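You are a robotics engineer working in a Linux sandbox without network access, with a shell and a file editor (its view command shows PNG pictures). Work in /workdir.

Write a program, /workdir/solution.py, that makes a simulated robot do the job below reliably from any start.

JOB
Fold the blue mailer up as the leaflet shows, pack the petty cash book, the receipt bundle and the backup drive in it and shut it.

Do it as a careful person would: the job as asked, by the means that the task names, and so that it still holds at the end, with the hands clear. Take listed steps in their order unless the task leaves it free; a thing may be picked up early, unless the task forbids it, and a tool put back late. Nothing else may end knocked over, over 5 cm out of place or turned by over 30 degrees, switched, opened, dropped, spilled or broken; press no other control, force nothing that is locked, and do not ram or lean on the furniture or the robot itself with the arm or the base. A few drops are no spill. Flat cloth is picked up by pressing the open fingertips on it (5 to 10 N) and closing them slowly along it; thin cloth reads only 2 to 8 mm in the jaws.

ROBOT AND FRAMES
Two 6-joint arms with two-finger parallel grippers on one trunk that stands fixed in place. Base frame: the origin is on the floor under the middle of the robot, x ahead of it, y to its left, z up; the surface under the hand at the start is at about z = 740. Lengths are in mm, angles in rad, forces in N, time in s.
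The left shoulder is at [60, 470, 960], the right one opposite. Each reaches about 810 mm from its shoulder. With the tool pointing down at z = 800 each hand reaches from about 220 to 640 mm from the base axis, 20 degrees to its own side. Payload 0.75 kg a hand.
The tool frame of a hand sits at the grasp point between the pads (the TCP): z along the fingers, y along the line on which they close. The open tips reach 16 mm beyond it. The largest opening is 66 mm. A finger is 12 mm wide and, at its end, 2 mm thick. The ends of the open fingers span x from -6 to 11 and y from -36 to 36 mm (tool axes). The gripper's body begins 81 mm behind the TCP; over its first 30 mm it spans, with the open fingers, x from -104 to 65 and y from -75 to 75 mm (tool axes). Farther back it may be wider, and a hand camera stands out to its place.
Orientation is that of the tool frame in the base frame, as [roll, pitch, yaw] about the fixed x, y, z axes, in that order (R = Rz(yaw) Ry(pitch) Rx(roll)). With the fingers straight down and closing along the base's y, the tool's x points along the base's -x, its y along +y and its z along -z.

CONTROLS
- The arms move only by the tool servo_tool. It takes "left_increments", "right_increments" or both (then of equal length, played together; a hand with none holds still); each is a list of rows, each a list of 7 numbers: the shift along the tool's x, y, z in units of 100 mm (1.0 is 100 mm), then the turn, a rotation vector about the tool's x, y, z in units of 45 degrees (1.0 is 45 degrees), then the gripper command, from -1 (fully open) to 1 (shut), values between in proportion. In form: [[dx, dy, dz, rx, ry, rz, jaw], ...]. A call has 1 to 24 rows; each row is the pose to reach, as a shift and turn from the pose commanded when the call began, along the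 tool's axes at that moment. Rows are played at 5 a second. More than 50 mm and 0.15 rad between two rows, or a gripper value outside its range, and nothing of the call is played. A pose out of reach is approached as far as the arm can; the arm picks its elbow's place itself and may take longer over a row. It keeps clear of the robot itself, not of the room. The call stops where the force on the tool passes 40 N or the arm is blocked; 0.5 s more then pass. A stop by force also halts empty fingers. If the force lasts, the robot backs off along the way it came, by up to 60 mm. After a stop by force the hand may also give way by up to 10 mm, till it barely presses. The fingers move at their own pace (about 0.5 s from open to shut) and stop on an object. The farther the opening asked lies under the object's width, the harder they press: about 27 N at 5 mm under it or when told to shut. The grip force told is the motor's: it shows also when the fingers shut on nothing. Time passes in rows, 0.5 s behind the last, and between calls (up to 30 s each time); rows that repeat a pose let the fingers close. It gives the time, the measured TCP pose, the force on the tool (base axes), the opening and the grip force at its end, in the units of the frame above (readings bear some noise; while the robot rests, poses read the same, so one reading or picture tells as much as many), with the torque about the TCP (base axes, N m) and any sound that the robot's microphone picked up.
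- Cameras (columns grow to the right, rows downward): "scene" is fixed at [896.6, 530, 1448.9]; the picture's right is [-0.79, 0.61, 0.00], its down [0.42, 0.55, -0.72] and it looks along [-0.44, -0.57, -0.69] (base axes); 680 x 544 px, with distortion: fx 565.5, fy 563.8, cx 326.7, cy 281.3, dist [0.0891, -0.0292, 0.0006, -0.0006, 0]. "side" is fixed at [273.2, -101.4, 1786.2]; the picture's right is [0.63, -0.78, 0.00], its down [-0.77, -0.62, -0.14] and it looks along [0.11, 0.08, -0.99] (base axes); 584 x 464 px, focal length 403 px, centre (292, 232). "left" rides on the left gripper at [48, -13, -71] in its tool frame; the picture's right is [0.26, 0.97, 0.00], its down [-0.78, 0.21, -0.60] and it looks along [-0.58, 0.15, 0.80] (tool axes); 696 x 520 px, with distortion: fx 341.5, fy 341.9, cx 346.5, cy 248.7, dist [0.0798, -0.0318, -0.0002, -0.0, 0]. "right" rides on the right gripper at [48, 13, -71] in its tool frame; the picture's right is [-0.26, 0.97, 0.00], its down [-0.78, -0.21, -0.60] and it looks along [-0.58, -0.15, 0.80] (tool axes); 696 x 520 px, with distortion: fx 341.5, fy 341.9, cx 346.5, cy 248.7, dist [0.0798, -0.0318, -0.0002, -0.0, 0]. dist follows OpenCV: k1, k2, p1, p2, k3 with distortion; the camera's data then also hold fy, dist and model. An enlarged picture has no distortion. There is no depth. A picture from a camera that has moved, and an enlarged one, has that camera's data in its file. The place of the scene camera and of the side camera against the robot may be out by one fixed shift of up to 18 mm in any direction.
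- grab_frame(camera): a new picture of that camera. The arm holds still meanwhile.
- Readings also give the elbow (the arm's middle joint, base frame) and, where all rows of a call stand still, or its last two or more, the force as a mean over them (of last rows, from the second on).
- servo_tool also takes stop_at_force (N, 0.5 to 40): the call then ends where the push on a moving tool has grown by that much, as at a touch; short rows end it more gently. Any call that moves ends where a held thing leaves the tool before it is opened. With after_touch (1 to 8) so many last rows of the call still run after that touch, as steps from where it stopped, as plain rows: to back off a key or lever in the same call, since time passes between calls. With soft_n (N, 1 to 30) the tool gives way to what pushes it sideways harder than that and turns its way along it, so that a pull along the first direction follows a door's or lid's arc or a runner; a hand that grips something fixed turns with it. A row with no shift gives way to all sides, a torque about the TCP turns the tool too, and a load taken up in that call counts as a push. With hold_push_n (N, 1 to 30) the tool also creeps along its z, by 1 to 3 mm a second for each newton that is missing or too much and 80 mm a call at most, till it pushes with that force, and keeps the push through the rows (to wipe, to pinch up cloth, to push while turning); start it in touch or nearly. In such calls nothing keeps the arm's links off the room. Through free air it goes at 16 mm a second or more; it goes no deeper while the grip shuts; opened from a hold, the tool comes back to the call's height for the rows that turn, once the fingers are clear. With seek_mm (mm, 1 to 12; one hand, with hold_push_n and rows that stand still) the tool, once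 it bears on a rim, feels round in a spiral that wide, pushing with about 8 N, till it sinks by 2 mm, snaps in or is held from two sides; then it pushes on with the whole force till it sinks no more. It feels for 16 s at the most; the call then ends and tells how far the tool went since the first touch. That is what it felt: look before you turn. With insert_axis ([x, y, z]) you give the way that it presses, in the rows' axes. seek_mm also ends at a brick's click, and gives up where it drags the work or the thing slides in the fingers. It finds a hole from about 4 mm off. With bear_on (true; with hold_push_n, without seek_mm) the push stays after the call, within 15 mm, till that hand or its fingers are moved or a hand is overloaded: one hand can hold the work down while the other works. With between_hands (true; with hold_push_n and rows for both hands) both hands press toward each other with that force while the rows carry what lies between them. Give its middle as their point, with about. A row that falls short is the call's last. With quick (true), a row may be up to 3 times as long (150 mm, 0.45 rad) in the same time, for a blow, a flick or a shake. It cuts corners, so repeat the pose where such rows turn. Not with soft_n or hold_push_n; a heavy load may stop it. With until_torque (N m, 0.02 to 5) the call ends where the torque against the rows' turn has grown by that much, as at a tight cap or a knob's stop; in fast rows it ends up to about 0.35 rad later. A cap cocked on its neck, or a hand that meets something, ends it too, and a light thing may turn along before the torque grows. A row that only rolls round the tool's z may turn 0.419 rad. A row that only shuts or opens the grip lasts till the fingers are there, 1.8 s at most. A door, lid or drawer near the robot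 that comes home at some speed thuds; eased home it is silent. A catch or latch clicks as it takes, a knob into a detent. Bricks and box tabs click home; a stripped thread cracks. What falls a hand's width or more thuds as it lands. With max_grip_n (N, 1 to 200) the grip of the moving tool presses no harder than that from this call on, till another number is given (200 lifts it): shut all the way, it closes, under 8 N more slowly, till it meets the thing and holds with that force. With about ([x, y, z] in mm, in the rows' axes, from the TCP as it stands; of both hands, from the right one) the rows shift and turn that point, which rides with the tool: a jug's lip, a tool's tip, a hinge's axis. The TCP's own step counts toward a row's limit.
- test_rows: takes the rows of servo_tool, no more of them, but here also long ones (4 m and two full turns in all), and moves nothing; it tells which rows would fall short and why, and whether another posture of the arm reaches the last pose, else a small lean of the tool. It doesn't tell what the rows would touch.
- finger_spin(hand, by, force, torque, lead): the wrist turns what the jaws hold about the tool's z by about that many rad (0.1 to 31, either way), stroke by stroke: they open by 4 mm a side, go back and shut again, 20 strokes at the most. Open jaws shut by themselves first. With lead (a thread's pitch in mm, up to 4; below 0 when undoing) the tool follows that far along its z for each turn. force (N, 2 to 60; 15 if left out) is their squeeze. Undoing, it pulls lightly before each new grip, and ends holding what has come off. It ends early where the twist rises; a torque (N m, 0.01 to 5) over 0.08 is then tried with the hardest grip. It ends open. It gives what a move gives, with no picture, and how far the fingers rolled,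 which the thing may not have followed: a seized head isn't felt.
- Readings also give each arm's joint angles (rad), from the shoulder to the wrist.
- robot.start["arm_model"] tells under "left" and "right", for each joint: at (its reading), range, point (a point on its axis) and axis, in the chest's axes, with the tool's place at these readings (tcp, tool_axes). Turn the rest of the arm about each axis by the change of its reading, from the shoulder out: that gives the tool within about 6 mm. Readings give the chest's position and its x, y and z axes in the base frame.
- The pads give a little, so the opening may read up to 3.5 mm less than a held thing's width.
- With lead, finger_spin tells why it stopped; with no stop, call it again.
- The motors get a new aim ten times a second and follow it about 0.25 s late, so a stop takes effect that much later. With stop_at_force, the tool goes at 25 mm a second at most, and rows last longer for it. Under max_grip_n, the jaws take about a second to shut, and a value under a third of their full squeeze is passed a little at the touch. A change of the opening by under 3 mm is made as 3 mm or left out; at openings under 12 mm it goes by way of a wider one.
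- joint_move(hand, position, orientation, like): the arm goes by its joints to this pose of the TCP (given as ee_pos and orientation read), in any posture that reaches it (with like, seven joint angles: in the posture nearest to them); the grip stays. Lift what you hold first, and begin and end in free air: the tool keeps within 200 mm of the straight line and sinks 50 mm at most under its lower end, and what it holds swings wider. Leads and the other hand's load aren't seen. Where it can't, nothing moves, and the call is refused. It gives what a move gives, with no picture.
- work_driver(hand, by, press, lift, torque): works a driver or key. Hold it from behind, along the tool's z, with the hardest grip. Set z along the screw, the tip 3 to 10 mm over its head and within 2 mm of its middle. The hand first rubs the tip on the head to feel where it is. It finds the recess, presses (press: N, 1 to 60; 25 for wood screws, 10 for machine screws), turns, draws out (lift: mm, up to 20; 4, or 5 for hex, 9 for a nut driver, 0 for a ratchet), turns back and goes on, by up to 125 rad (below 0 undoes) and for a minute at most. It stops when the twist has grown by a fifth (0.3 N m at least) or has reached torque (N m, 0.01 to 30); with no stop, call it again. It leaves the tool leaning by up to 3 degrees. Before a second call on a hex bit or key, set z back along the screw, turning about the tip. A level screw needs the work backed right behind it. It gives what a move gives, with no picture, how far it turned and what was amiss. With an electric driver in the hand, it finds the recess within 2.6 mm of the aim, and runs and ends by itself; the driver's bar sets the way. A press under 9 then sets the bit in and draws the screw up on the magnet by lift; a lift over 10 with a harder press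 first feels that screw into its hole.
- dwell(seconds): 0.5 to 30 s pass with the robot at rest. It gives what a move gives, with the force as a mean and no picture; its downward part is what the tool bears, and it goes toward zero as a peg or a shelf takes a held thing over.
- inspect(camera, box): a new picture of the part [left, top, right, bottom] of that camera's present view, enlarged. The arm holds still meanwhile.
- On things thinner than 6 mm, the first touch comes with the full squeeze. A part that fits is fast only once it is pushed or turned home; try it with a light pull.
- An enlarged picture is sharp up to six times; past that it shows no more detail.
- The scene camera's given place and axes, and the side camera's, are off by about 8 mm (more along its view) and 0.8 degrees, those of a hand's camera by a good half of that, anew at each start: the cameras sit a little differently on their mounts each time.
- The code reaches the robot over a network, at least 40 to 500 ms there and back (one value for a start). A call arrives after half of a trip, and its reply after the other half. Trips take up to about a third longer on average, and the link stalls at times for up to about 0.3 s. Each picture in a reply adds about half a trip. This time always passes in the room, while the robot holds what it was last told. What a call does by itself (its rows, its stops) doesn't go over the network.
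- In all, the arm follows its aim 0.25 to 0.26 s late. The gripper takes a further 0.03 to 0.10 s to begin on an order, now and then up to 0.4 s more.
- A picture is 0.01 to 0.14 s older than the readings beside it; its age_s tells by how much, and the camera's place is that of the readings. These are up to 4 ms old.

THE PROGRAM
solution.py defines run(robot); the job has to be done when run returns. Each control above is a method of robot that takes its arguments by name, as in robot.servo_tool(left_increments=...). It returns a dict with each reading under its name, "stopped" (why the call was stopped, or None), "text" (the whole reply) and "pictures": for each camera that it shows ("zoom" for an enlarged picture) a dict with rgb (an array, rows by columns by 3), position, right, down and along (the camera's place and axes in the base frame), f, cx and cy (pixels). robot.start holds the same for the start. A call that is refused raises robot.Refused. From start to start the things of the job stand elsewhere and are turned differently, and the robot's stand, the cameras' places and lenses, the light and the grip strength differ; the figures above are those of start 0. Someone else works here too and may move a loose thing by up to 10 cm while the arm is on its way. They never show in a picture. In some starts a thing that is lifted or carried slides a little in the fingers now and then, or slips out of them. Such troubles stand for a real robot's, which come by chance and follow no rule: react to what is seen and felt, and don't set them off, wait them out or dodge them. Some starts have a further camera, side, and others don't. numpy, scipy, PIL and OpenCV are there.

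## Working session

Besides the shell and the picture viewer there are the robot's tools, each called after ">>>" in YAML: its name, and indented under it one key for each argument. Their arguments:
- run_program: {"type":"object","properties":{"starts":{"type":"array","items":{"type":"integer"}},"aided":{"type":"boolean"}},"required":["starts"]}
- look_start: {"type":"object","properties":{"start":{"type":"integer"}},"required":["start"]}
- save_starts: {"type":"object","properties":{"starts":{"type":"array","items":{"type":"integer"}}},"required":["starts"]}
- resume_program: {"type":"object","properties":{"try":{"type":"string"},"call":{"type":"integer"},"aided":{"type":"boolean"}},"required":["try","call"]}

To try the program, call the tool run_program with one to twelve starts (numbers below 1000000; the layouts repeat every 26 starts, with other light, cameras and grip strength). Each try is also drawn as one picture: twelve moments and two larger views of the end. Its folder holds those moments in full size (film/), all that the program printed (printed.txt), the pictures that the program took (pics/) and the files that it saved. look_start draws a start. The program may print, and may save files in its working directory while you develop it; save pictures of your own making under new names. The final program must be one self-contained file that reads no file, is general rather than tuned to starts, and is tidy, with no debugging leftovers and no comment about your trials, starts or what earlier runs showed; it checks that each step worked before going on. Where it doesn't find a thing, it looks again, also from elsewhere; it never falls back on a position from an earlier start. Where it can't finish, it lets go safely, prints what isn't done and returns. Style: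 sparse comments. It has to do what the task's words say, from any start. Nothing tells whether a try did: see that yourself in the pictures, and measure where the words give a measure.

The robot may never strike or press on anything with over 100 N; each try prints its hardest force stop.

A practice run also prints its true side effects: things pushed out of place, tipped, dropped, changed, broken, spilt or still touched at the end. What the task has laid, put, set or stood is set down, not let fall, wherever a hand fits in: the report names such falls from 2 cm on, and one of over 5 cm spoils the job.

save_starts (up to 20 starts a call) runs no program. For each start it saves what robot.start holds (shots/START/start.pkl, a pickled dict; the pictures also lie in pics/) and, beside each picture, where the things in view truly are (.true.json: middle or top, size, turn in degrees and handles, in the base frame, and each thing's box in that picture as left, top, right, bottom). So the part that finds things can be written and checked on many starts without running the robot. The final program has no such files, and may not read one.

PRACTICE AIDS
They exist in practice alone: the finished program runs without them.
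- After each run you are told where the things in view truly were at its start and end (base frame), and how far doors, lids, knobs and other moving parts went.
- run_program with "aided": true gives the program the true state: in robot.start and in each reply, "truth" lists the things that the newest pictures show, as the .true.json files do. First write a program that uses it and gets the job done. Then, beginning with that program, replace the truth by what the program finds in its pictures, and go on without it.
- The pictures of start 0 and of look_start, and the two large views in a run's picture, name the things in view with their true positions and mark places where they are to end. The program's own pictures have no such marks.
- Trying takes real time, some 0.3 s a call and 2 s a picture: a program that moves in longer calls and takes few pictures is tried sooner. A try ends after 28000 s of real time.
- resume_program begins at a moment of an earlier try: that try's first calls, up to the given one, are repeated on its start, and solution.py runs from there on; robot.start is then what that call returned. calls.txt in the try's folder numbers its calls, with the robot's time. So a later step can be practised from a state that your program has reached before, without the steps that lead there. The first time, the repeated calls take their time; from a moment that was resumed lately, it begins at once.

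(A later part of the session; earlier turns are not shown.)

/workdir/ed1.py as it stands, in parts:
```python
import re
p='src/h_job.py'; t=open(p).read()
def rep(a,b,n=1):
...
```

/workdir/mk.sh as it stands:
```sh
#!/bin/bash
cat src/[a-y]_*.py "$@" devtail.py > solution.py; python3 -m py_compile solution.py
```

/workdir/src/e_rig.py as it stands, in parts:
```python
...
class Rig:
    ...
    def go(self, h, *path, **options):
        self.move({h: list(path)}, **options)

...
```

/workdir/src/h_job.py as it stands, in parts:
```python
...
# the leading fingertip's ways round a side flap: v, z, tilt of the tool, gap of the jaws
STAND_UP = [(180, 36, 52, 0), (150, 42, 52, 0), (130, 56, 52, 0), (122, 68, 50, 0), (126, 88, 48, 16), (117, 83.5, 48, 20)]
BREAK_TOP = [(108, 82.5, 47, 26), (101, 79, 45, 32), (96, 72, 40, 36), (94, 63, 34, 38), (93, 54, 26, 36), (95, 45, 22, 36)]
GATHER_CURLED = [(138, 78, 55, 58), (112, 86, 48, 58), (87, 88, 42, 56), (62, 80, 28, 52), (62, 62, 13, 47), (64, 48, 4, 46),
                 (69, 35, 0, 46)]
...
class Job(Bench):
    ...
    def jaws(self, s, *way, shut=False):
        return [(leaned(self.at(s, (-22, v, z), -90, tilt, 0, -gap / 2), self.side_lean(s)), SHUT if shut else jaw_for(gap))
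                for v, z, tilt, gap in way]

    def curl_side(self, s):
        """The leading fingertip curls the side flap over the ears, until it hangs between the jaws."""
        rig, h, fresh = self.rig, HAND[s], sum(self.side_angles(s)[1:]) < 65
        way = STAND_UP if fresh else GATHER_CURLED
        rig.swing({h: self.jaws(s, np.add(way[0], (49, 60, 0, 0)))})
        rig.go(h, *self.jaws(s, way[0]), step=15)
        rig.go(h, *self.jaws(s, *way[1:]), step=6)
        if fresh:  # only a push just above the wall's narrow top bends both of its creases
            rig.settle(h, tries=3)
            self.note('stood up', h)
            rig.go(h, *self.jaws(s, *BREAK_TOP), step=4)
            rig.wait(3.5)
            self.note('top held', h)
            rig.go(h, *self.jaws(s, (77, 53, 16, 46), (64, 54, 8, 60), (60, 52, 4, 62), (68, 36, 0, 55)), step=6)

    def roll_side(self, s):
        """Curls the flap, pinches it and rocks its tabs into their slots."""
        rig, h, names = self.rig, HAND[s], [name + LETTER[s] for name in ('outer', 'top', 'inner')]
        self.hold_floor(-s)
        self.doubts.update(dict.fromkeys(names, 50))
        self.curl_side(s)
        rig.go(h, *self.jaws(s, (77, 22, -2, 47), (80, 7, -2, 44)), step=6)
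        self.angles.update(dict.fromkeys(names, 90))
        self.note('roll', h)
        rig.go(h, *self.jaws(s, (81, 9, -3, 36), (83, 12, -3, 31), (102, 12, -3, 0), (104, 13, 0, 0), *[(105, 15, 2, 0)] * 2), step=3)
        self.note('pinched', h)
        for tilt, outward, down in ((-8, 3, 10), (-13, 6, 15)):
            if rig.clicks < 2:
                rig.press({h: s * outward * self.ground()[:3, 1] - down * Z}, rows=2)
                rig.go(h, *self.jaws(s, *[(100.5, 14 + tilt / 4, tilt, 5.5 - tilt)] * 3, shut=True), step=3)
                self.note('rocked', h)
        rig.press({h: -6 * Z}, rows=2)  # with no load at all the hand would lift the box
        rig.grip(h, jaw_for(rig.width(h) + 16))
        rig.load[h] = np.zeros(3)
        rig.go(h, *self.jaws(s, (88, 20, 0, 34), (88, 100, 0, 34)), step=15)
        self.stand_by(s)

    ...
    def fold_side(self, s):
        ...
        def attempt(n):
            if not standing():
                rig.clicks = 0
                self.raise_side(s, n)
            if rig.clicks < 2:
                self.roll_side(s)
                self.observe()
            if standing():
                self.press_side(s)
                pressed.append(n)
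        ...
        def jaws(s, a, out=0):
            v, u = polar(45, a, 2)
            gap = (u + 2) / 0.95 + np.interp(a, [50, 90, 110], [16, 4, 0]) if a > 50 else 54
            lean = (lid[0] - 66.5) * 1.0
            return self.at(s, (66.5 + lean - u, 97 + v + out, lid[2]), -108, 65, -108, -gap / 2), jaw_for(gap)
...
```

>>> resume_program:
  try: "054_start60"
  call: 597
  aided: true

```text
start 60: the program ran to its end; ended at 967 s after 7 calls; force stops 1, the hardest at 41 N; side effects: records is still touched; records left side is still touched; records left roll is still touched; picture: runs/063_start60/film.png
truly, at the start (base frame, mm): blue mailer middle [299.0, -71.0, 741.0], turned -59.0 degrees; petty cash book middle [626.0, -284.0, 748.0], turned 74.0 degrees; blue mailer inside top [302.0, -69.0, 743.0], turned -59.0 degrees; receipt bundle middle [483.0, -341.0, 748.0], turned -127.0 degrees; backup drive middle [607.0, 218.0, 748.0], turned 24.0 degrees; blue mailer left back ear middle [316.0, 96.0, 741.0], turned to 0.0 degrees (shut 90.0, open 0.0); blue mailer right inner wall middle [410.0, -258.0, 741.0], turned to 0.0 degrees (shut 90.0, open 0.0); blue mailer left lid wing middle [410.0, 138.0, 741.0], turned to 0.0 degrees (shut 90.0, open 0.0); blue mailer back wall middle [386.0, -19.0, 741.0], turned to -0.0 degrees (shut 90.0, open 0.0); blue mailer right wall top middle [391.0, -226.0, 741.0], turned to 0.0 degrees (shut 90.0, open 0.0); blue mailer left outer wall middle [226.0, 52.0, 741.0], turned to 0.0 degrees (shut 90.0, open 0.0); blue mailer lid middle [471.0, 31.0, 741.0], turned to 0.0 degrees (shut 90.0, open 0.0); blue mailer right outer wall middle [372.0, -194.0, 741.0], turned to 0.0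 degrees (shut 90.0, open 0.0); blue mailer left wall top middle [207.0, 85.0, 741.0], turned to 0.0 degrees (shut 90.0, open 0.0); blue mailer right front ear middle [282.0, -238.0, 741.0], turned to -0.0 degrees (shut 90.0, open 0.0); blue mailer left inner wall middle [188.0, 117.0, 741.0], turned to 0.0 degrees (shut 90.0, open 0.0)
truly, at the end (base frame, mm): blue mailer middle [409.0, -7.0, 742.0], turned -94.0 degrees; petty cash book middle [447.0, -470.0, 748.0], turned 60.0 degrees; blue mailer inside top [413.0, -7.0, 743.0], turned -94.0 degrees; receipt bundle middle [298.0, -479.0, 748.0], turned -145.0 degrees; backup drive middle [447.0, 422.0, 748.0], turned 36.0 degrees; blue mailer left wall top middle [416.0, 100.0, 815.0], turned to 6.1 degrees (shut 90.0, open 0.0); blue mailer right inner wall middle [401.0, -108.0, 776.0], turned to 88.1 degrees (shut 90.0, open 0.0); blue mailer left front ear middle [379.0, 98.0, 776.0], turned to 93.9 degrees (shut 90.0, open 0.0); blue mailer right front ear middle [364.0, -109.0, 775.0], turned to 89.6 degrees (shut 90.0, open 0.0); blue mailer left outer wall middle [416.0, 101.0, 777.0], turned to 90.4 degrees (shut 90.0, open 0.0); blue mailer right outer wall middle [401.0, -115.0, 776.0], turned to 89.6 degrees (shut 90.0, open 0.0); blue mailer left inner wall middle [415.0, 78.0, 844.0], turned to 33.3 degrees (shut 90.0, open 0.0); blue mailer right wall top middle [401.0, -112.0, 810.0], turned to 91.3 degrees (shut 90.0, open 0.0); blue mailer right back ear middle [438.0, -114.0, 776.0], turned to 89.6 degrees (shut 90.0, open 0.0); blue mailer front wall middle [341.0, -2.0, 776.0], turned to 88.8 degrees (shut 90.0, open 0.0); blue mailer left back ear middle [453.0, 93.0, 777.0], turned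 to 93.8 degrees (shut 90.0, open 0.0)
truly, parts that move: blue mailer left back ear turns from 90 (shut) to 0 (open) degrees: 0 at the start, 0 to 95.9 on the way, 93.8 at the end; blue mailer right inner wall turns from 90 (shut) to 0 (open) degrees: 0 at the start, 0 to 88.1 on the way, 88.1 at the end; blue mailer left lid wing turns from 90 (shut) to 0 (open) degrees: 0 at the start, 0 to 0 on the way, 0 at the end; blue mailer back wall turns from 90 (shut) to 0 (open) degrees: -0 at the start, -0 to 88.1 on the way, 88.1 at the end; blue mailer right wall top turns from 90 (shut) to 0 (open) degrees: 0 at the start, 0 to 91.3 on the way, 91.3 at the end; blue mailer left outer wall turns from 90 (shut) to 0 (open) degrees: 0 at the start, 0 to 90.5 on the way, 90.4 at the end; blue mailer lid turns from 90 (shut) to 0 (open) degrees: 0 at the start, 0 to 1 on the way, 1 at the end; blue mailer right outer wall turns from 90 (shut) to 0 (open) degrees: 0 at the start, 0 to 89.6 on the way, 89.6 at the end
stood up [117.1  77.5] [87.6, 6.1, 33.3] [1. 0. 4.] [ 0. -0. 23.] 0
 self.curl_side(s)
    ~~~~~~~~~~~~~~^^^
  File "solution.py", line 1568, in curl_side
    rig.go(h, *self.jaws(s, *BREAK_TOP), step=4)
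    ~~~~~~^^^^^^^^^^^^^^^^^^^^^^^^^^^^^^^^^^^^^^
  File "solution.py", line 615, in go
    self.move({h: list(path)}, **options)
    ~~~~~~~~~^^^^^^^^^^^^^^^^^^^^^^^^^^^^
  File "solution.py", line 612, in move
    self.drive(self.plan(paths, step), **options)
    ~~~~~~~~~~^^^^^^^^^^^^^^^^^^^^^^^^^^^^^^^^^^^
  File "solution.py", line 597, in drive
    self.send(self.spread(paths), **options)
    ~~~~~~~~~^^^^^^^^^^^^^^^^^^^^^^^^^^^^^^^
  File "solution.py", line 545, in send
    self.halt(stop)
    ~~~~~~~~~^^^^^^
  File "solution.py", line 502, in halt
    raise Failed(why)
<run_path>.Failed: stopped in row 15 (left hand): the force on the tool passed its limit at 41 N (the readings are from after the stop); the commanded pose is now the measured one
```

```bash
cd /workdir; python3 - <<'E'
p='src/h_job.py'; t=open(p).read()
def rep(a,b):
    global t
    assert t.count(a)==1,(a,t.count(a))
    t=t.replace(a,b)
rep("(126, 88, 48, 16), (117, 83.5, 48, 20)]","(126, 87, 48, 16), (117, 82.5, 48, 20)]")
rep("[(108, 82.5, 47, 26), (101, 79, 45, 32), (96, 72, 40, 36),","[(108, 81.5, 47, 26), (101, 78, 45, 32), (96, 71, 40, 36),")
rep("def curl_side(self, s):","def curl_side(self, s, higher):")
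rep("way = STAND_UP if fresh else GATHER_CURLED","way = np.add(STAND_UP, (0, higher, 0, 0)) if fresh else GATHER_CURLED")
rep("rig.go(h, *self.jaws(s, *BREAK_TOP), step=4)","rig.go(h, *self.jaws(s, *np.add(BREAK_TOP, (0, higher, 0, 0))), step=4)")
rep("def roll_side(self, s):","def roll_side(self, s, higher):")
rep("self.curl_side(s)\n","self.curl_side(s, higher)\n")
rep("self.roll_side(s)\n","self.roll_side(s, min(3 * n, 6))\n")
open(p,'w').write(t)
E
cat dry.py | head -60; ./mk.sh devjob.py e21.py; timeout 500 python3 dry.py 11 3,4 | tail -30
```

```text
import os; os.environ['OPENBLAS_NUM_THREADS']='1'
from dev import *
from scipy.spatial import ConvexHull
import inspect as insp
NAMES=['fA','fB','rail','d405','bridge','cam','neck','upper','fore','fore2','wrist']
def plate2(o):
    g=np.stack(np.meshgrid(np.arange(o[:,0].min(),o[:,0].max(),12),np.arange(o[:,1].min(),o[:,1].max(),12)),-1).reshape(-1,2)
    g=g[inside(o,g)]; return np.vstack([np.c_[g,np.zeros(len(g))],rim_samples(o,5)[0]])
PL2={n:plate2(p[3]) for n,p in PANELS.items()}
EQ=lambda H: np.unique(ConvexHull(H).equations.round(5),axis=0)
def dense(H): return np.linspace(H[:,None],H[None],5).reshape(-1,3)
def gap(A,B):
    if np.linalg.norm(A.mean(0)-B.mean(0))>260: return 99
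    f=lambda A,B:(dense(B)@(e:=EQ(A))[:,:3].T+e[:,3]).max(1).min()
    return min(f(A,B),f(B,A))
class Fake:
    def __init__(s):
        s.cmd={h:rest_pose(SIDE[h]) for h in HANDS}; s.w={h:66. for h in HANDS}; s.t=0; s.n=0; s.job=None; s.q={h:solve_arm(SIDE[h],s.cmd[h]) for h in HANDS}
        s.start={**s.reply(),'pictures':{}}; s.on=True
    def reply(s):
        r={'stopped':None,'text':'','time':s.t}
        for h in HANDS:
            T=s.cmd[h]; r.update({h+'_ee_pos':T[:3,3],h+'_orientation':Rotation.from_matrix(T[:3,:3]).as_euler('xyz'),h+'_joint angles':np.insert(s.q[h]*joint_signs(SIDE[h]),2,0),h+'_force':[0,0,0],h+'_gripper_width':max(s.w[h],1.8)})
        return r
    def dwell(s,seconds): s.t+=seconds+0.6; s.n+=1; return s.reply()
    def joint_move(s,hand,position,orientation,like):
        s.cmd[hand]=frame(Rotation.from_euler('xyz',orientation).as_matrix(),position); s.q[hand]=solve_arm(SIDE[hand],s.cmd[hand]); s.t+=2.5; return s.reply()
    def servo_tool(s,**k):
        T0=dict(s.cmd); hs=[h for h in HANDS if h+'_increments' in k]; n=len(k[hs[0]+'_increments']); s.t+=0.75+0.2*n; s.n+=1; worst={}
        def rec(key,d,lim):
            if d<lim: worst[key]=min(worst.get(key,99),round(d))
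        j=s.job
        if s.on and j.place is not None:
            F=panel_frames(on_table(*j.place),j.angles); P=[(m,apply(F[m],PL2[m])) for m in PANELS]; allP=np.vstack([p for m,p in P]); lab=sum([[m]*len(p) for m,p in P],[])
        for i in range(n):
            for h in hs:
                r=np.array(k[h+'_increments'][i]); s.cmd[h]=T0[h]@frame(rot(r[3:6]*np.pi/4),r[:3]*100); s.w[h]=33*(1-r[6]); s.q[h]=solve_arm(SIDE[h],s.cmd[h],s.q[h])
            if not s.on or (n-1-i)%2: continue
            HH={h:arm_hulls(SIDE[h],s.q[h],s.w[h]) for h in HANDS}
            for h in hs:
                q=s.q[h]; m=np.degrees(np.minimum(q-Q_LOW,Q_HIGH-q)); rec(f'{h[0]}.j{m.argmin()}',m.min(),9); rec(h[0]+'.sing',np.degrees(q[4]),14)
                for nm,H in zip(NAMES,HH[h]):
                    if nm=='upper': continue
                    lo=H[H[:,2]<885]
                    if len(lo): rec(f'{h[0]}.{nm}-BEAM',lo[:,0].min()-195,3)
                    if nm not in('fA','fB'): rec(f'{h[0]}.{nm}-TABLE',H[:,2].min()-TABLE,14)
                    if j.place is not None and nm!='fore':
                        e=EQ(H); d=(allP@e[:,:3].T+e[:,3]).max(1); a=d.argmin()
                        if nm in('fA','fB'):
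                            if 'swing' in [f.function for f in insp.stack(0)[:6]]: rec(f'{h[0]}.f-{lab[a]}',d[a]-1.4,8)
                        else: rec(f'{h[0]}.{nm}-{lab[a]}',d[a]-1.4,8)
            if np.linalg.norm(s.cmd['left'][:3,3]-s.cmd['right'][:3,3])<330:
                for na,A in zip(NAMES,HH['left']):
                    for nb,B in zip(NAMES,HH['right']):
                        if 'upper' not in(na,nb): rec(f'HH {na}-{nb}',gap(A,B),18)
        if worst:
            st=[f'{f.function}:{f.lineno}' for f in insp.stack(0) if f.filename.endswith(('h_job.py','g_cal.py'))]
            print(f'{s.t:.0f}',' '.join(st[:2]),' '.join(f'{k}={v}' for k,v in worst.items()))
        return s.reply()
import builtins
== 3 rolling the right side in 464 183
471 push_back_wall:420 square_walls:494 r.d405-wingR=-2 r.rail-wingR=-3 r.bridge-wingR=6
474 push_back_wall:425 square_walls:494 r.rail-wingR=-2 r.d405-wingR=1 r.bridge-wingR=7
557 curl_side:549 roll_side:559 r.rail-innerR=-12 r.sing=11 r.neck-innerR=8
565 curl_side:552 roll_side:559 r.rail-innerR=-12
566 roll_side:560 attempt:611 r.rail-innerR=-5
569 roll_side:563 attempt:611 HH rail-rail=15
573 roll_side:568 attempt:611 HH rail-rail=15
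574 roll_side:567 attempt:611 HH rail-rail=15
576 roll_side:568 attempt:611 r.rail-front=5 HH rail-rail=8
577 roll_side:570 attempt:611 r.rail-front=5 HH rail-rail=8
578 roll_side:571 attempt:611 r.rail-front=5 HH rail-rail=8
== 4 rolling the left side in 602 241
704 curl_side:549 roll_side:559 l.rail-innerL=-12 l.sing=11 l.neck-innerL=8
711 curl_side:552 roll_side:559 l.rail-innerL=-12
713 roll_side:560 attempt:611 l.rail-innerL=-5
716 roll_side:563 attempt:611 HH rail-rail=15
720 roll_side:568 attempt:611 HH rail-rail=15
721 roll_side:567 attempt:611 HH rail-rail=15
723 roll_side:568 attempt:611 l.rail-front=4 HH rail-rail=8
724 roll_side:570 attempt:611 l.rail-front=4 HH rail-rail=8
725 roll_side:571 attempt:611 l.rail-front=4 HH rail-rail=8
time 748.5500000000012 303
```

>>> run_program:
  starts: [86,56,45,66,68,70,71,80,81,82,89,91]
  aided: true

```text
start 86: the program ran to its end; ended at 1257 s after 782 calls; force stops 1, the hardest at 40 N; side effects: none; picture: runs/064_start86/film.png
truly, at the start (base frame, mm): blue mailer middle [299.0, -70.0, 741.0], turned -59.0 degrees; petty cash book middle [626.0, -284.0, 748.0], turned 74.0 degrees; blue mailer inside top [302.0, -68.0, 743.0], turned -59.0 degrees; receipt bundle middle [483.0, -341.0, 748.0], turned -126.0 degrees; backup drive middle [607.0, 218.0, 748.0], turned 24.0 degrees; blue mailer right inner wall middle [410.0, -258.0, 741.0], turned to 0.0 degrees (shut 90.0, open 0.0); blue mailer right wall top middle [391.0, -226.0, 741.0], turned to 0.0 degrees (shut 90.0, open 0.0); blue mailer right outer wall middle [372.0, -194.0, 741.0], turned to 0.0 degrees (shut 90.0, open 0.0); blue mailer right back ear middle [453.0, -136.0, 741.0], turned to 0.0 degrees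 (shut 90.0, open 0.0); blue mailer right front ear middle [282.0, -237.0, 741.0], turned to -0.0 degrees (shut 90.0, open 0.0); blue mailer left outer wall middle [226.0, 53.0, 741.0], turned to 0.0 degrees (shut 90.0, open 0.0); blue mailer left back ear middle [316.0, 96.0, 741.0], turned to 0.0 degrees (shut 90.0, open 0.0); blue mailer left wall top middle [207.0, 85.0, 741.0], turned to 0.0 degrees (shut 90.0, open 0.0); blue mailer back wall middle [386.0, -19.0, 741.0], turned to -0.0 degrees (shut 90.0, open 0.0); blue mailer left inner wall middle [188.0, 117.0, 741.0], turned to 0.0 degrees (shut 90.0, open 0.0); blue mailer left front ear middle [144.0, -5.0, 741.0], turned to -0.0 degrees (shut 90.0, open 0.0)
truly, at the end (base frame, mm): blue mailer middle [383.0, 16.0, 741.0], turned -87.0 degrees; petty cash book middle [375.0, 2.0, 751.0], turned -176.0 degrees; blue mailer inside top [387.0, 16.0, 743.0], turned -87.0 degrees; receipt bundle middle [375.0, 0.0, 766.0], turned -177.0 degrees; backup drive middle [370.0, 21.0, 781.0], turned 3.0 degrees; blue mailer left wall top middle [377.0, 121.0, 811.0], turned to 90.3 degrees (shut 90.0, open 0.0); blue mailer right wall top middle [389.0, -89.0, 810.0], turned to 92.2 degrees (shut 90.0, open 0.0); blue mailer left front ear middle [340.0, 119.0, 775.0], turned to 89.6 degrees (shut 90.0, open 0.0); blue mailer right front ear middle [353.0, -91.0, 775.0], turned to 89.6 degrees (shut 90.0, open 0.0); blue mailer left lid wing middle [378.0, 111.0, 782.0], turned to 93.9 degrees (shut 90.0, open 0.0); blue mailer left outer wall middle [377.0, 125.0, 776.0], turned to 89.6 degrees (shut 90.0, open 0.0); blue mailer left inner wall middle [377.0, 117.0, 776.0], turned to 89.1 degrees (shut 90.0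, open 0.0); blue mailer right lid wing middle [389.0, -80.0, 782.0], turned to 91.7 degrees (shut 90.0, open 0.0); blue mailer right outer wall middle [390.0, -92.0, 776.0], turned to 89.6 degrees (shut 90.0, open 0.0); blue mailer right inner wall middle [389.0, -85.0, 776.0], turned to 87.2 degrees (shut 90.0, open 0.0); blue mailer left back ear middle [413.0, 123.0, 774.0], turned to 89.6 degrees (shut 90.0, open 0.0)
truly, parts that move: blue mailer right inner wall turns from 90 (shut) to 0 (open) degrees: 0 at the start, 0 to 110.7 on the way, 87.2 at the end; blue mailer right wall top turns from 90 (shut) to 0 (open) degrees: 0 at the start, 0 to 97.9 on the way, 92.2 at the end; blue mailer right outer wall turns from 90 (shut) to 0 (open) degrees: 0 at the start, 0 to 90.4 on the way, 89.6 at the end; blue mailer right back ear turns from 90 (shut) to 0 (open) degrees: 0 at the start, -28.5 to 144.2 on the way, 89.6 at the end; blue mailer right front ear turns from 90 (shut) to 0 (open) degrees: -0 at the start, -51.5 to 143.6 on the way, 89.6 at the end; blue mailer left outer wall turns from 90 (shut) to 0 (open) degrees: 0 at the start, -1 to 90.4 on the way, 89.6 at the end; blue mailer left back ear turns from 90 (shut) to 0 (open) degrees: 0 at the start, -28.5 to 146.8 on the way, 89.6 at the end; blue mailer left wall top turns from 90 (shut) to 0 (open) degrees: 0 at the start, 0 to 100 on the way, 90.3 at the end
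Trouble with rolling a side wall in: stopped in row 1 (right hand): the force on the tool passed its limit at 40 N (the readings are from after the stop); the commanded pose is now the measured one
DONE t=1256 helped 0

start 56: the program ran to its end; ended at 1468 s after 886 calls; force stops 0; side effects: none; picture: runs/064_start56/film.png
truly, at the start (base frame, mm): blue mailer middle [277.0, 47.0, 741.0], turned -112.0 degrees; petty cash book middle [635.0, -229.0, 748.0], turned -174.0 degrees; blue mailer inside top [280.0, 45.0, 743.0], turned -112.0 degrees; receipt bundle middle [464.0, -291.0, 748.0], turned -89.0 degrees; backup drive middle [544.0, 246.0, 748.0], turned -127.0 degrees; blue mailer left outer wall middle [330.0, 180.0, 741.0], turned to 0.0 degrees (shut 90.0, open 0.0); blue mailer left back ear middle [420.0, 135.0, 741.0], turned to 0.0 degrees (shut 90.0, open 0.0); blue mailer left wall top middle [344.0, 215.0, 741.0], turned to 0.0 degrees (shut 90.0, open 0.0); blue mailer back wall middle [370.0, 9.0, 741.0], turned to -0.0 degrees (shut 90.0, open 0.0); blue mailer left inner wall middle [358.0, 249.0, 741.0], turned to 0.0 degrees (shut 90.0, open 0.0); blue mailer left front ear middle [235.0, 210.0, 741.0], turned to -0.0 degrees (shut 90.0, open 0.0); blue mailer front wall middle [183.0, 85.0, 741.0], turned to 0.0 degrees (shut 90.0, open 0.0); blue mailer right lid wing middle [417.0, -143.0, 741.0], turned to 0.0 degrees (shut 90.0, open 0.0); blue mailer right back ear middle [318.0, -116.0, 741.0], turned to 0.0 degrees (shut 90.0, open 0.0); blue mailer left lid wing middle [510.0, 85.0, 741.0], turned to 0.0 degrees (shut 90.0, open 0.0); blue mailer lid middle [462.0, -28.0, 741.0], turned to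 0.0 degrees (shut 90.0, open 0.0)
truly, at the end (base frame, mm): blue mailer middle [404.0, 8.0, 741.0], turned -92.0 degrees; petty cash book middle [393.0, -6.0, 751.0], turned 178.0 degrees; blue mailer inside top [408.0, 8.0, 743.0], turned -92.0 degrees; receipt bundle middle [394.0, -3.0, 766.0], turned -2.0 degrees; backup drive middle [395.0, 15.0, 781.0], turned 178.0 degrees; blue mailer right wall top middle [400.0, -97.0, 810.0], turned to 91.1 degrees (shut 90.0, open 0.0); blue mailer left wall top middle [409.0, 113.0, 810.0], turned to 90.8 degrees (shut 90.0, open 0.0); blue mailer right front ear middle [363.0, -95.0, 775.0], turned to 89.6 degrees (shut 90.0, open 0.0); blue mailer left front ear middle [372.0, 115.0, 775.0], turned to 89.6 degrees (shut 90.0, open 0.0); blue mailer right lid wing middle [401.0, -87.0, 782.0], turned to 94.1 degrees (shut 90.0, open 0.0); blue mailer right outer wall middle [400.0, -100.0, 776.0], turned to 89.6 degrees (shut 90.0, open 0.0); blue mailer left lid wing middle [409.0, 104.0, 782.0], turned to 92.8 degrees (shut 90.0, open 0.0); blue mailer left outer wall middle [409.0, 117.0, 776.0], turned to 89.6 degrees (shut 90.0, open 0.0); blue mailer right inner wall middle [400.0, -93.0, 776.0], turned to 88.3 degrees (shut 90.0, open 0.0); blue mailer left inner wall middle [409.0, 110.0, 776.0], turned to 88.7 degrees (shut 90.0, open 0.0); blue mailer lid middle [405.0, 8.0, 808.0], turned to 91.3 degrees (shut 90.0, open 0.0)
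truly, parts that move: blue mailer left outer wall turns from 90 (shut) to 0 (open) degrees: 0 at the start, 0 to 90.4 on the way, 89.6 at the end; blue mailer left back ear turns from 90 (shut) to 0 (open) degrees: 0 at the start, -36.7 to 148.4 on the way, 89.6 at the end; blue mailer left wall top turns from 90 (shut) to 0 (open) degrees: 0 at the start, 0 to 98.3 on the way, 90.8 at the end; blue mailer back wall turns from 90 (shut) to 0 (open) degrees: -0 at the start, -0 to 150.3 on the way, 90.7 at the end; blue mailer left inner wall turns from 90 (shut) to 0 (open) degrees: 0 at the start, 0 to 112.1 on the way, 88.7 at the end; blue mailer left front ear turns from 90 (shut) to 0 (open) degrees: -0 at the start, -48.6 to 143.3 on the way, 89.6 at the end; blue mailer front wall turns from 90 (shut) to 0 (open) degrees: 0 at the start, 0 to 152.3 on the way, 89.4 at the end; blue mailer right lid wing turns from 90 (shut) to 0 (open) degrees: 0 at the start, -0.6 to 158 on the way, 94.1 at the end
Trouble with packing the backup drive: the backup drive slipped
DONE t=1466 helped 0

start 45: the program ran to its end; ended at 1354 s after 936 calls; force stops 0; side effects: none; picture: runs/064_start45/film.png
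truly, at the start (base frame, mm): blue mailer middle [315.0, 145.0, 741.0], turned -77.0 degrees; petty cash book middle [580.0, -102.0, 748.0], turned 166.0 degrees; blue mailer inside top [319.0, 146.0, 743.0], turned -77.0 degrees; receipt bundle middle [429.0, -249.0, 748.0], turned 113.0 degrees; backup drive middle [629.0, 355.0, 748.0], turned -125.0 degrees; blue mailer left back ear middle [382.0, 299.0, 741.0], turned to 0.0 degrees (shut 90.0, open 0.0); blue mailer left lid wing middle [484.0, 310.0, 741.0], turned to 0.0 degrees (shut 90.0, open 0.0); blue mailer right inner wall middle [364.0, -67.0, 741.0], turned to 0.0 degrees (shut 90.0, open 0.0); blue mailer right wall top middle [356.0, -31.0, 741.0], turned to 0.0 degrees (shut 90.0, open 0.0); blue mailer right outer wall middle [348.0, 6.0, 741.0], turned to 0.0 degrees (shut 90.0, open 0.0); blue mailer right front ear middle [249.0, -9.0, 741.0], turned to -0.0 degrees (shut 90.0, open 0.0); blue mailer left outer wall middle [283.0, 284.0, 741.0], turned to 0.0 degrees (shut 90.0, open 0.0); blue mailer left wall top middle [275.0, 321.0, 741.0], turned to 0.0 degrees (shut 90.0, open 0.0); blue mailer lid middle [511.0, 190.0, 741.0], turned to 0.0 degrees (shut 90.0, open 0.0); blue mailer back wall middle [414.0, 168.0, 741.0], turned to -0.0 degrees (shut 90.0, open 0.0); blue mailer left inner wall middle [266.0, 358.0, 741.0], turned to 0.0 degrees (shut 90.0, open 0.0)
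truly, at the end (base frame, mm): blue mailer middle [399.0, 3.0, 741.0], turned -91.0 degrees; petty cash book middle [390.0, -4.0, 751.0], turned 179.0 degrees; blue mailer inside top [403.0, 3.0, 743.0], turned -91.0 degrees; receipt bundle middle [389.0, -10.0, 766.0], turned 180.0 degrees; backup drive middle [388.0, 15.0, 781.0], turned -180.0 degrees; blue mailer left wall top middle [400.0, 108.0, 810.0], turned to 90.5 degrees (shut 90.0, open 0.0); blue mailer right wall top middle [397.0, -102.0, 811.0], turned to 86.0 degrees (shut 90.0, open 0.0); blue mailer left front ear middle [363.0, 109.0, 775.0], turned to 89.6 degrees (shut 90.0, open 0.0); blue mailer right front ear middle [360.0, -101.0, 775.0], turned to 89.6 degrees (shut 90.0, open 0.0); blue mailer left lid wing middle [400.0, 98.0, 782.0], turned to 93.8 degrees (shut 90.0, open 0.0); blue mailer left outer wall middle [400.0, 112.0, 776.0], turned to 89.6 degrees (shut 90.0, open 0.0); blue mailer left inner wall middle [400.0, 104.0, 776.0], turned to 88.9 degrees (shut 90.0, open 0.0); blue mailer right lid wing middle [397.0, -93.0, 782.0], turned to 92.6 degrees (shut 90.0, open 0.0); blue mailer right outer wall middle [397.0, -105.0, 776.0], turned to 89.6 degrees (shut 90.0, open 0.0); blue mailer right inner wall middle [397.0, -98.0, 777.0], turned to 93.3 degrees (shut 90.0, open 0.0); blue mailer lid middle [399.0, 3.0, 808.0], turned to 90.9 degrees (shut 90.0, open 0.0)
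truly, parts that move: blue mailer left back ear turns from 90 (shut) to 0 (open) degrees: 0 at the start, -38.3 to 149.5 on the way, 89.6 at the end; blue mailer left lid wing turns from 90 (shut) to 0 (open) degrees: 0 at the start, -18.2 to 158.2 on the way, 93.8 at the end; blue mailer right inner wall turns from 90 (shut) to 0 (open) degrees: 0 at the start, 0 to 109.8 on the way, 93.3 at the end; blue mailer right wall top turns from 90 (shut) to 0 (open) degrees: 0 at the start, 0 to 99.9 on the way, 86 at the end; blue mailer right outer wall turns from 90 (shut) to 0 (open) degrees: 0 at the start, 0 to 90.4 on the way, 89.6 at the end; blue mailer right front ear turns from 90 (shut) to 0 (open) degrees: -0 at the start, -53.7 to 145.1 on the way, 89.6 at the end; blue mailer left outer wall turns from 90 (shut) to 0 (open) degrees: 0 at the start, -0.2 to 90.4 on the way, 89.6 at the end; blue mailer left wall top turns from 90 (shut) to 0 (open) degrees: 0 at the start, 0 to 99.9 on the way, 90.5 at the end
Trouble with packing the petty cash book: the petty cash book slipped
Trouble with packing the petty cash book: the petty cash book slipped
DONE t=1353 helped 0

start 66: the program ran to its end; ended at 1606 s after 875 calls; force stops 0; side effects: none; picture: runs/064_start66/film.png
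truly, at the start (base frame, mm): blue mailer middle [278.0, -8.0, 741.0], turned -72.0 degrees; petty cash book middle [569.0, -243.0, 748.0], turned 73.0 degrees; blue mailer inside top [282.0, -7.0, 743.0], turned -72.0 degrees; receipt bundle middle [438.0, -347.0, 748.0], turned -8.0 degrees; backup drive middle [656.0, 234.0, 748.0], turned -32.0 degrees; blue mailer back wall middle [374.0, 23.0, 741.0], turned to -0.0 degrees (shut 90.0, open 0.0); blue mailer left back ear middle [332.0, 151.0, 741.0], turned to 0.0 degrees (shut 90.0, open 0.0); blue mailer left outer wall middle [234.0, 128.0, 741.0], turned to 0.0 degrees (shut 90.0, open 0.0); blue mailer left lid wing middle [432.0, 170.0, 741.0], turned to 0.0 degrees (shut 90.0, open 0.0); blue mailer lid middle [469.0, 53.0, 741.0], turned to 0.0 degrees (shut 90.0, open 0.0); blue mailer left wall top middle [223.0, 164.0, 741.0], turned to 0.0 degrees (shut 90.0, open 0.0); blue mailer left inner wall middle [211.0, 199.0, 741.0], turned to 0.0 degrees (shut 90.0, open 0.0); blue mailer front wall middle [182.0, -39.0, 741.0], turned to 0.0 degrees (shut 90.0, open 0.0); blue mailer left front ear middle [142.0, 90.0, 741.0], turned to -0.0 degrees (shut 90.0, open 0.0); blue mailer right back ear middle [414.0, -106.0, 741.0], turned to 0.0 degrees (shut 90.0, open 0.0); blue mailer tuck flap middle [560.0, 82.0, 741.0], turned to -0.0 degrees (shut 90.0, open 0.0)
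truly, at the end (base frame, mm): blue mailer middle [388.0, 5.0, 741.0], turned -92.0 degrees; petty cash book middle [379.0, -7.0, 751.0], turned 179.0 degrees; blue mailer inside top [392.0, 5.0, 743.0], turned -92.0 degrees; receipt bundle middle [378.0, -10.0, 766.0], turned -1.0 degrees; backup drive middle [375.0, 12.0, 781.0], turned -1.0 degrees; blue mailer right wall top middle [385.0, -100.0, 811.0], turned to 87.0 degrees (shut 90.0, open 0.0); blue mailer left wall top middle [391.0, 110.0, 810.0], turned to 90.8 degrees (shut 90.0, open 0.0); blue mailer right front ear middle [348.0, -99.0, 775.0], turned to 89.6 degrees (shut 90.0, open 0.0); blue mailer left front ear middle [355.0, 111.0, 775.0], turned to 89.6 degrees (shut 90.0, open 0.0); blue mailer right lid wing middle [386.0, -90.0, 782.0], turned to 93.8 degrees (shut 90.0, open 0.0); blue mailer right outer wall middle [385.0, -103.0, 776.0], turned to 89.6 degrees (shut 90.0, open 0.0); blue mailer left lid wing middle [391.0, 101.0, 782.0], turned to 92.3 degrees (shut 90.0, open 0.0); blue mailer left outer wall middle [391.0, 114.0, 776.0], turned to 89.6 degrees (shut 90.0, open 0.0); blue mailer right inner wall middle [385.0, -96.0, 777.0], turned to 92.4 degrees (shut 90.0, open 0.0); blue mailer left inner wall middle [391.0, 107.0, 776.0], turned to 88.6 degrees (shut 90.0, open 0.0); blue mailer right back ear middle [421.0, -101.0, 774.0], turned to 89.6 degrees (shut 90.0, open 0.0)
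truly, parts that move: blue mailer back wall turns from 90 (shut) to 0 (open) degrees: -0 at the start, -0 to 149.8 on the way, 91.1 at the end; blue mailer left back ear turns from 90 (shut) to 0 (open) degrees: 0 at the start, -34.9 to 147.7 on the way, 89.6 at the end; blue mailer left outer wall turns from 90 (shut) to 0 (open) degrees: 0 at the start, -0.3 to 90.4 on the way, 89.6 at the end; blue mailer left lid wing turns from 90 (shut) to 0 (open) degrees: 0 at the start, -17.5 to 158 on the way, 92.3 at the end; blue mailer lid turns from 90 (shut) to 0 (open) degrees: 0 at the start, -1.7 to 91 on the way, 90.9 at the end; blue mailer left wall top turns from 90 (shut) to 0 (open) degrees: 0 at the start, 0 to 99.6 on the way, 90.8 at the end; blue mailer left inner wall turns from 90 (shut) to 0 (open) degrees: 0 at the start, 0 to 111.6 on the way, 88.6 at the end; blue mailer front wall turns from 90 (shut) to 0 (open) degrees: 0 at the start, 0 to 152.7 on the way, 89.3 at the end
DONE t=1604 helped 0

start 68: the program ran to its end; ended at 1271 s after 728 calls; force stops 0; side effects: none; picture: runs/064_start68/film.png
truly, at the start (base frame, mm): blue mailer middle [310.0, -78.0, 741.0], turned -74.0 degrees; petty cash book middle [659.0, -300.0, 748.0], turned 110.0 degrees; blue mailer inside top [313.0, -77.0, 743.0], turned -74.0 degrees; receipt bundle middle [484.0, -442.0, 748.0], turned -7.0 degrees; backup drive middle [675.0, 164.0, 748.0], turned 21.0 degrees; blue mailer right inner wall middle [368.0, -288.0, 741.0], turned to 0.0 degrees (shut 90.0, open 0.0); blue mailer right wall top middle [358.0, -252.0, 741.0], turned to 0.0 degrees (shut 90.0, open 0.0); blue mailer left outer wall middle [271.0, 60.0,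 741.0], turned to 0.0 degrees (shut 90.0, open 0.0); blue mailer left wall top middle [261.0, 96.0, 741.0], turned to 0.0 degrees (shut 90.0, open 0.0); blue mailer right outer wall middle [348.0, -216.0, 741.0], turned to 0.0 degrees (shut 90.0, open 0.0); blue mailer left inner wall middle [251.0, 132.0, 741.0], turned to 0.0 degrees (shut 90.0, open 0.0); blue mailer left back ear middle [370.0, 79.0, 741.0], turned to 0.0 degrees (shut 90.0, open 0.0); blue mailer right back ear middle [442.0, -181.0, 741.0], turned to 0.0 degrees (shut 90.0, open 0.0); blue mailer left front ear middle [177.0, 25.0, 741.0], turned to -0.0 degrees (shut 90.0, open 0.0); blue mailer right front ear middle [250.0, -235.0, 741.0], turned to -0.0 degrees (shut 90.0, open 0.0); blue mailer back wall middle [407.0, -51.0, 741.0], turned to -0.0 degrees (shut 90.0, open 0.0)
truly, at the end (base frame, mm): blue mailer middle [387.0, 12.0, 741.0], turned -87.0 degrees; petty cash book middle [443.0, -472.0, 748.0], turned 107.0 degrees; blue mailer inside top [391.0, 13.0, 743.0], turned -87.0 degrees; receipt bundle middle [294.0, -478.0, 748.0], turned -19.0 degrees; backup drive middle [441.0, 411.0, 748.0], turned 31.0 degrees; blue mailer right lid wing middle [462.0, -106.0, 877.0], turned to 1.2 degrees (shut 90.0, open 0.0); blue mailer left lid wing middle [458.0, 138.0, 876.0], turned to -22.1 degrees (shut 90.0, open 0.0); blue mailer left wall top middle [378.0, 163.0, 799.0], turned to 40.3 degrees (shut 90.0, open 0.0); blue mailer left inner wall middle [380.0, 130.0, 812.0], turned to 72.1 degrees (shut 90.0, open 0.0); blue mailer right wall top middle [393.0, -93.0, 810.0], turned to 93.6 degrees (shut 90.0, open 0.0); blue mailer left outer wall middle [379.0, 142.0,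 769.0], turned to 51.6 degrees (shut 90.0, open 0.0); blue mailer left front ear middle [343.0, 116.0, 775.0], turned to 88.2 degrees (shut 90.0, open 0.0); blue mailer right front ear middle [356.0, -95.0, 775.0], turned to 89.6 degrees (shut 90.0, open 0.0); blue mailer right outer wall middle [393.0, -96.0, 776.0], turned to 89.6 degrees (shut 90.0, open 0.0); blue mailer right inner wall middle [393.0, -89.0, 776.0], turned to 85.8 degrees (shut 90.0, open 0.0); blue mailer left back ear middle [417.0, 121.0, 775.0], turned to 86.6 degrees (shut 90.0, open 0.0)
truly, parts that move: blue mailer right inner wall turns from 90 (shut) to 0 (open) degrees: 0 at the start, 0 to 111 on the way, 85.8 at the end; blue mailer right wall top turns from 90 (shut) to 0 (open) degrees: 0 at the start, 0 to 99.8 on the way, 93.6 at the end; blue mailer left outer wall turns from 90 (shut) to 0 (open) degrees: 0 at the start, 0 to 90.4 on the way, 51.6 at the end; blue mailer left wall top turns from 90 (shut) to 0 (open) degrees: 0 at the start, -0.5 to 71.4 on the way, 40.3 at the end; blue mailer right outer wall turns from 90 (shut) to 0 (open) degrees: 0 at the start, 0 to 90.4 on the way, 89.6 at the end; blue mailer left inner wall turns from 90 (shut) to 0 (open) degrees: 0 at the start, -0.3 to 120.4 on the way, 72.1 at the end; blue mailer left back ear turns from 90 (shut) to 0 (open) degrees: 0 at the start, -26.6 to 146.4 on the way, 86.6 at the end; blue mailer right back ear turns from 90 (shut) to 0 (open) degrees: 0 at the start, -26.6 to 146.6 on the way, 89.6 at the end
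Trouble with rolling a side wall in: the left arm cannot reach [359.  99. 822.]
FAIL rolling the left side in t=1249 Failed rolling a side wall in did not succeed <lambda>:1847 fold_side:1636 see_to:1937 see_to:1179

start 70: the program ran to its end; ended at 1326 s after 742 calls; force stops 0; side effects: none; picture: runs/064_start70/film.png
truly, at the start (base frame, mm): blue mailer middle [313.0, 88.0, 741.0], turned -81.0 degrees; petty cash book middle [623.0, -175.0, 748.0], turned 85.0 degrees; blue mailer inside top [317.0, 89.0, 743.0], turned -81.0 degrees; receipt bundle middle [483.0, -248.0, 748.0], turned -100.0 degrees; backup drive middle [651.0, 291.0, 748.0], turned 111.0 degrees; blue mailer back wall middle [413.0, 104.0, 741.0], turned to -0.0 degrees (shut 90.0, open 0.0); blue mailer left outer wall middle [291.0, 230.0, 741.0], turned to 0.0 degrees (shut 90.0, open 0.0); blue mailer right inner wall middle [346.0, -127.0, 741.0], turned to 0.0 degrees (shut 90.0, open 0.0); blue mailer front wall middle [213.0, 73.0, 741.0], turned to 0.0 degrees (shut 90.0, open 0.0); blue mailer left back ear middle [391.0, 237.0, 741.0], turned to 0.0 degrees (shut 90.0, open 0.0); blue mailer right wall top middle [340.0, -90.0, 741.0], turned to 0.0 degrees (shut 90.0, open 0.0); blue mailer right outer wall middle [335.0, -53.0, 741.0], turned to 0.0 degrees (shut 90.0, open 0.0); blue mailer left wall top middle [285.0, 267.0, 741.0], turned to 0.0 degrees (shut 90.0, open 0.0); blue mailer left front ear middle [193.0, 207.0, 741.0], turned to -0.0 degrees (shut 90.0, open 0.0); blue mailer right front ear middle [235.0, -60.0, 741.0], turned to -0.0 degrees (shut 90.0, open 0.0); blue mailer lid middle [511.0, 119.0, 741.0], turned to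 -0.0 degrees (shut 90.0, open 0.0)
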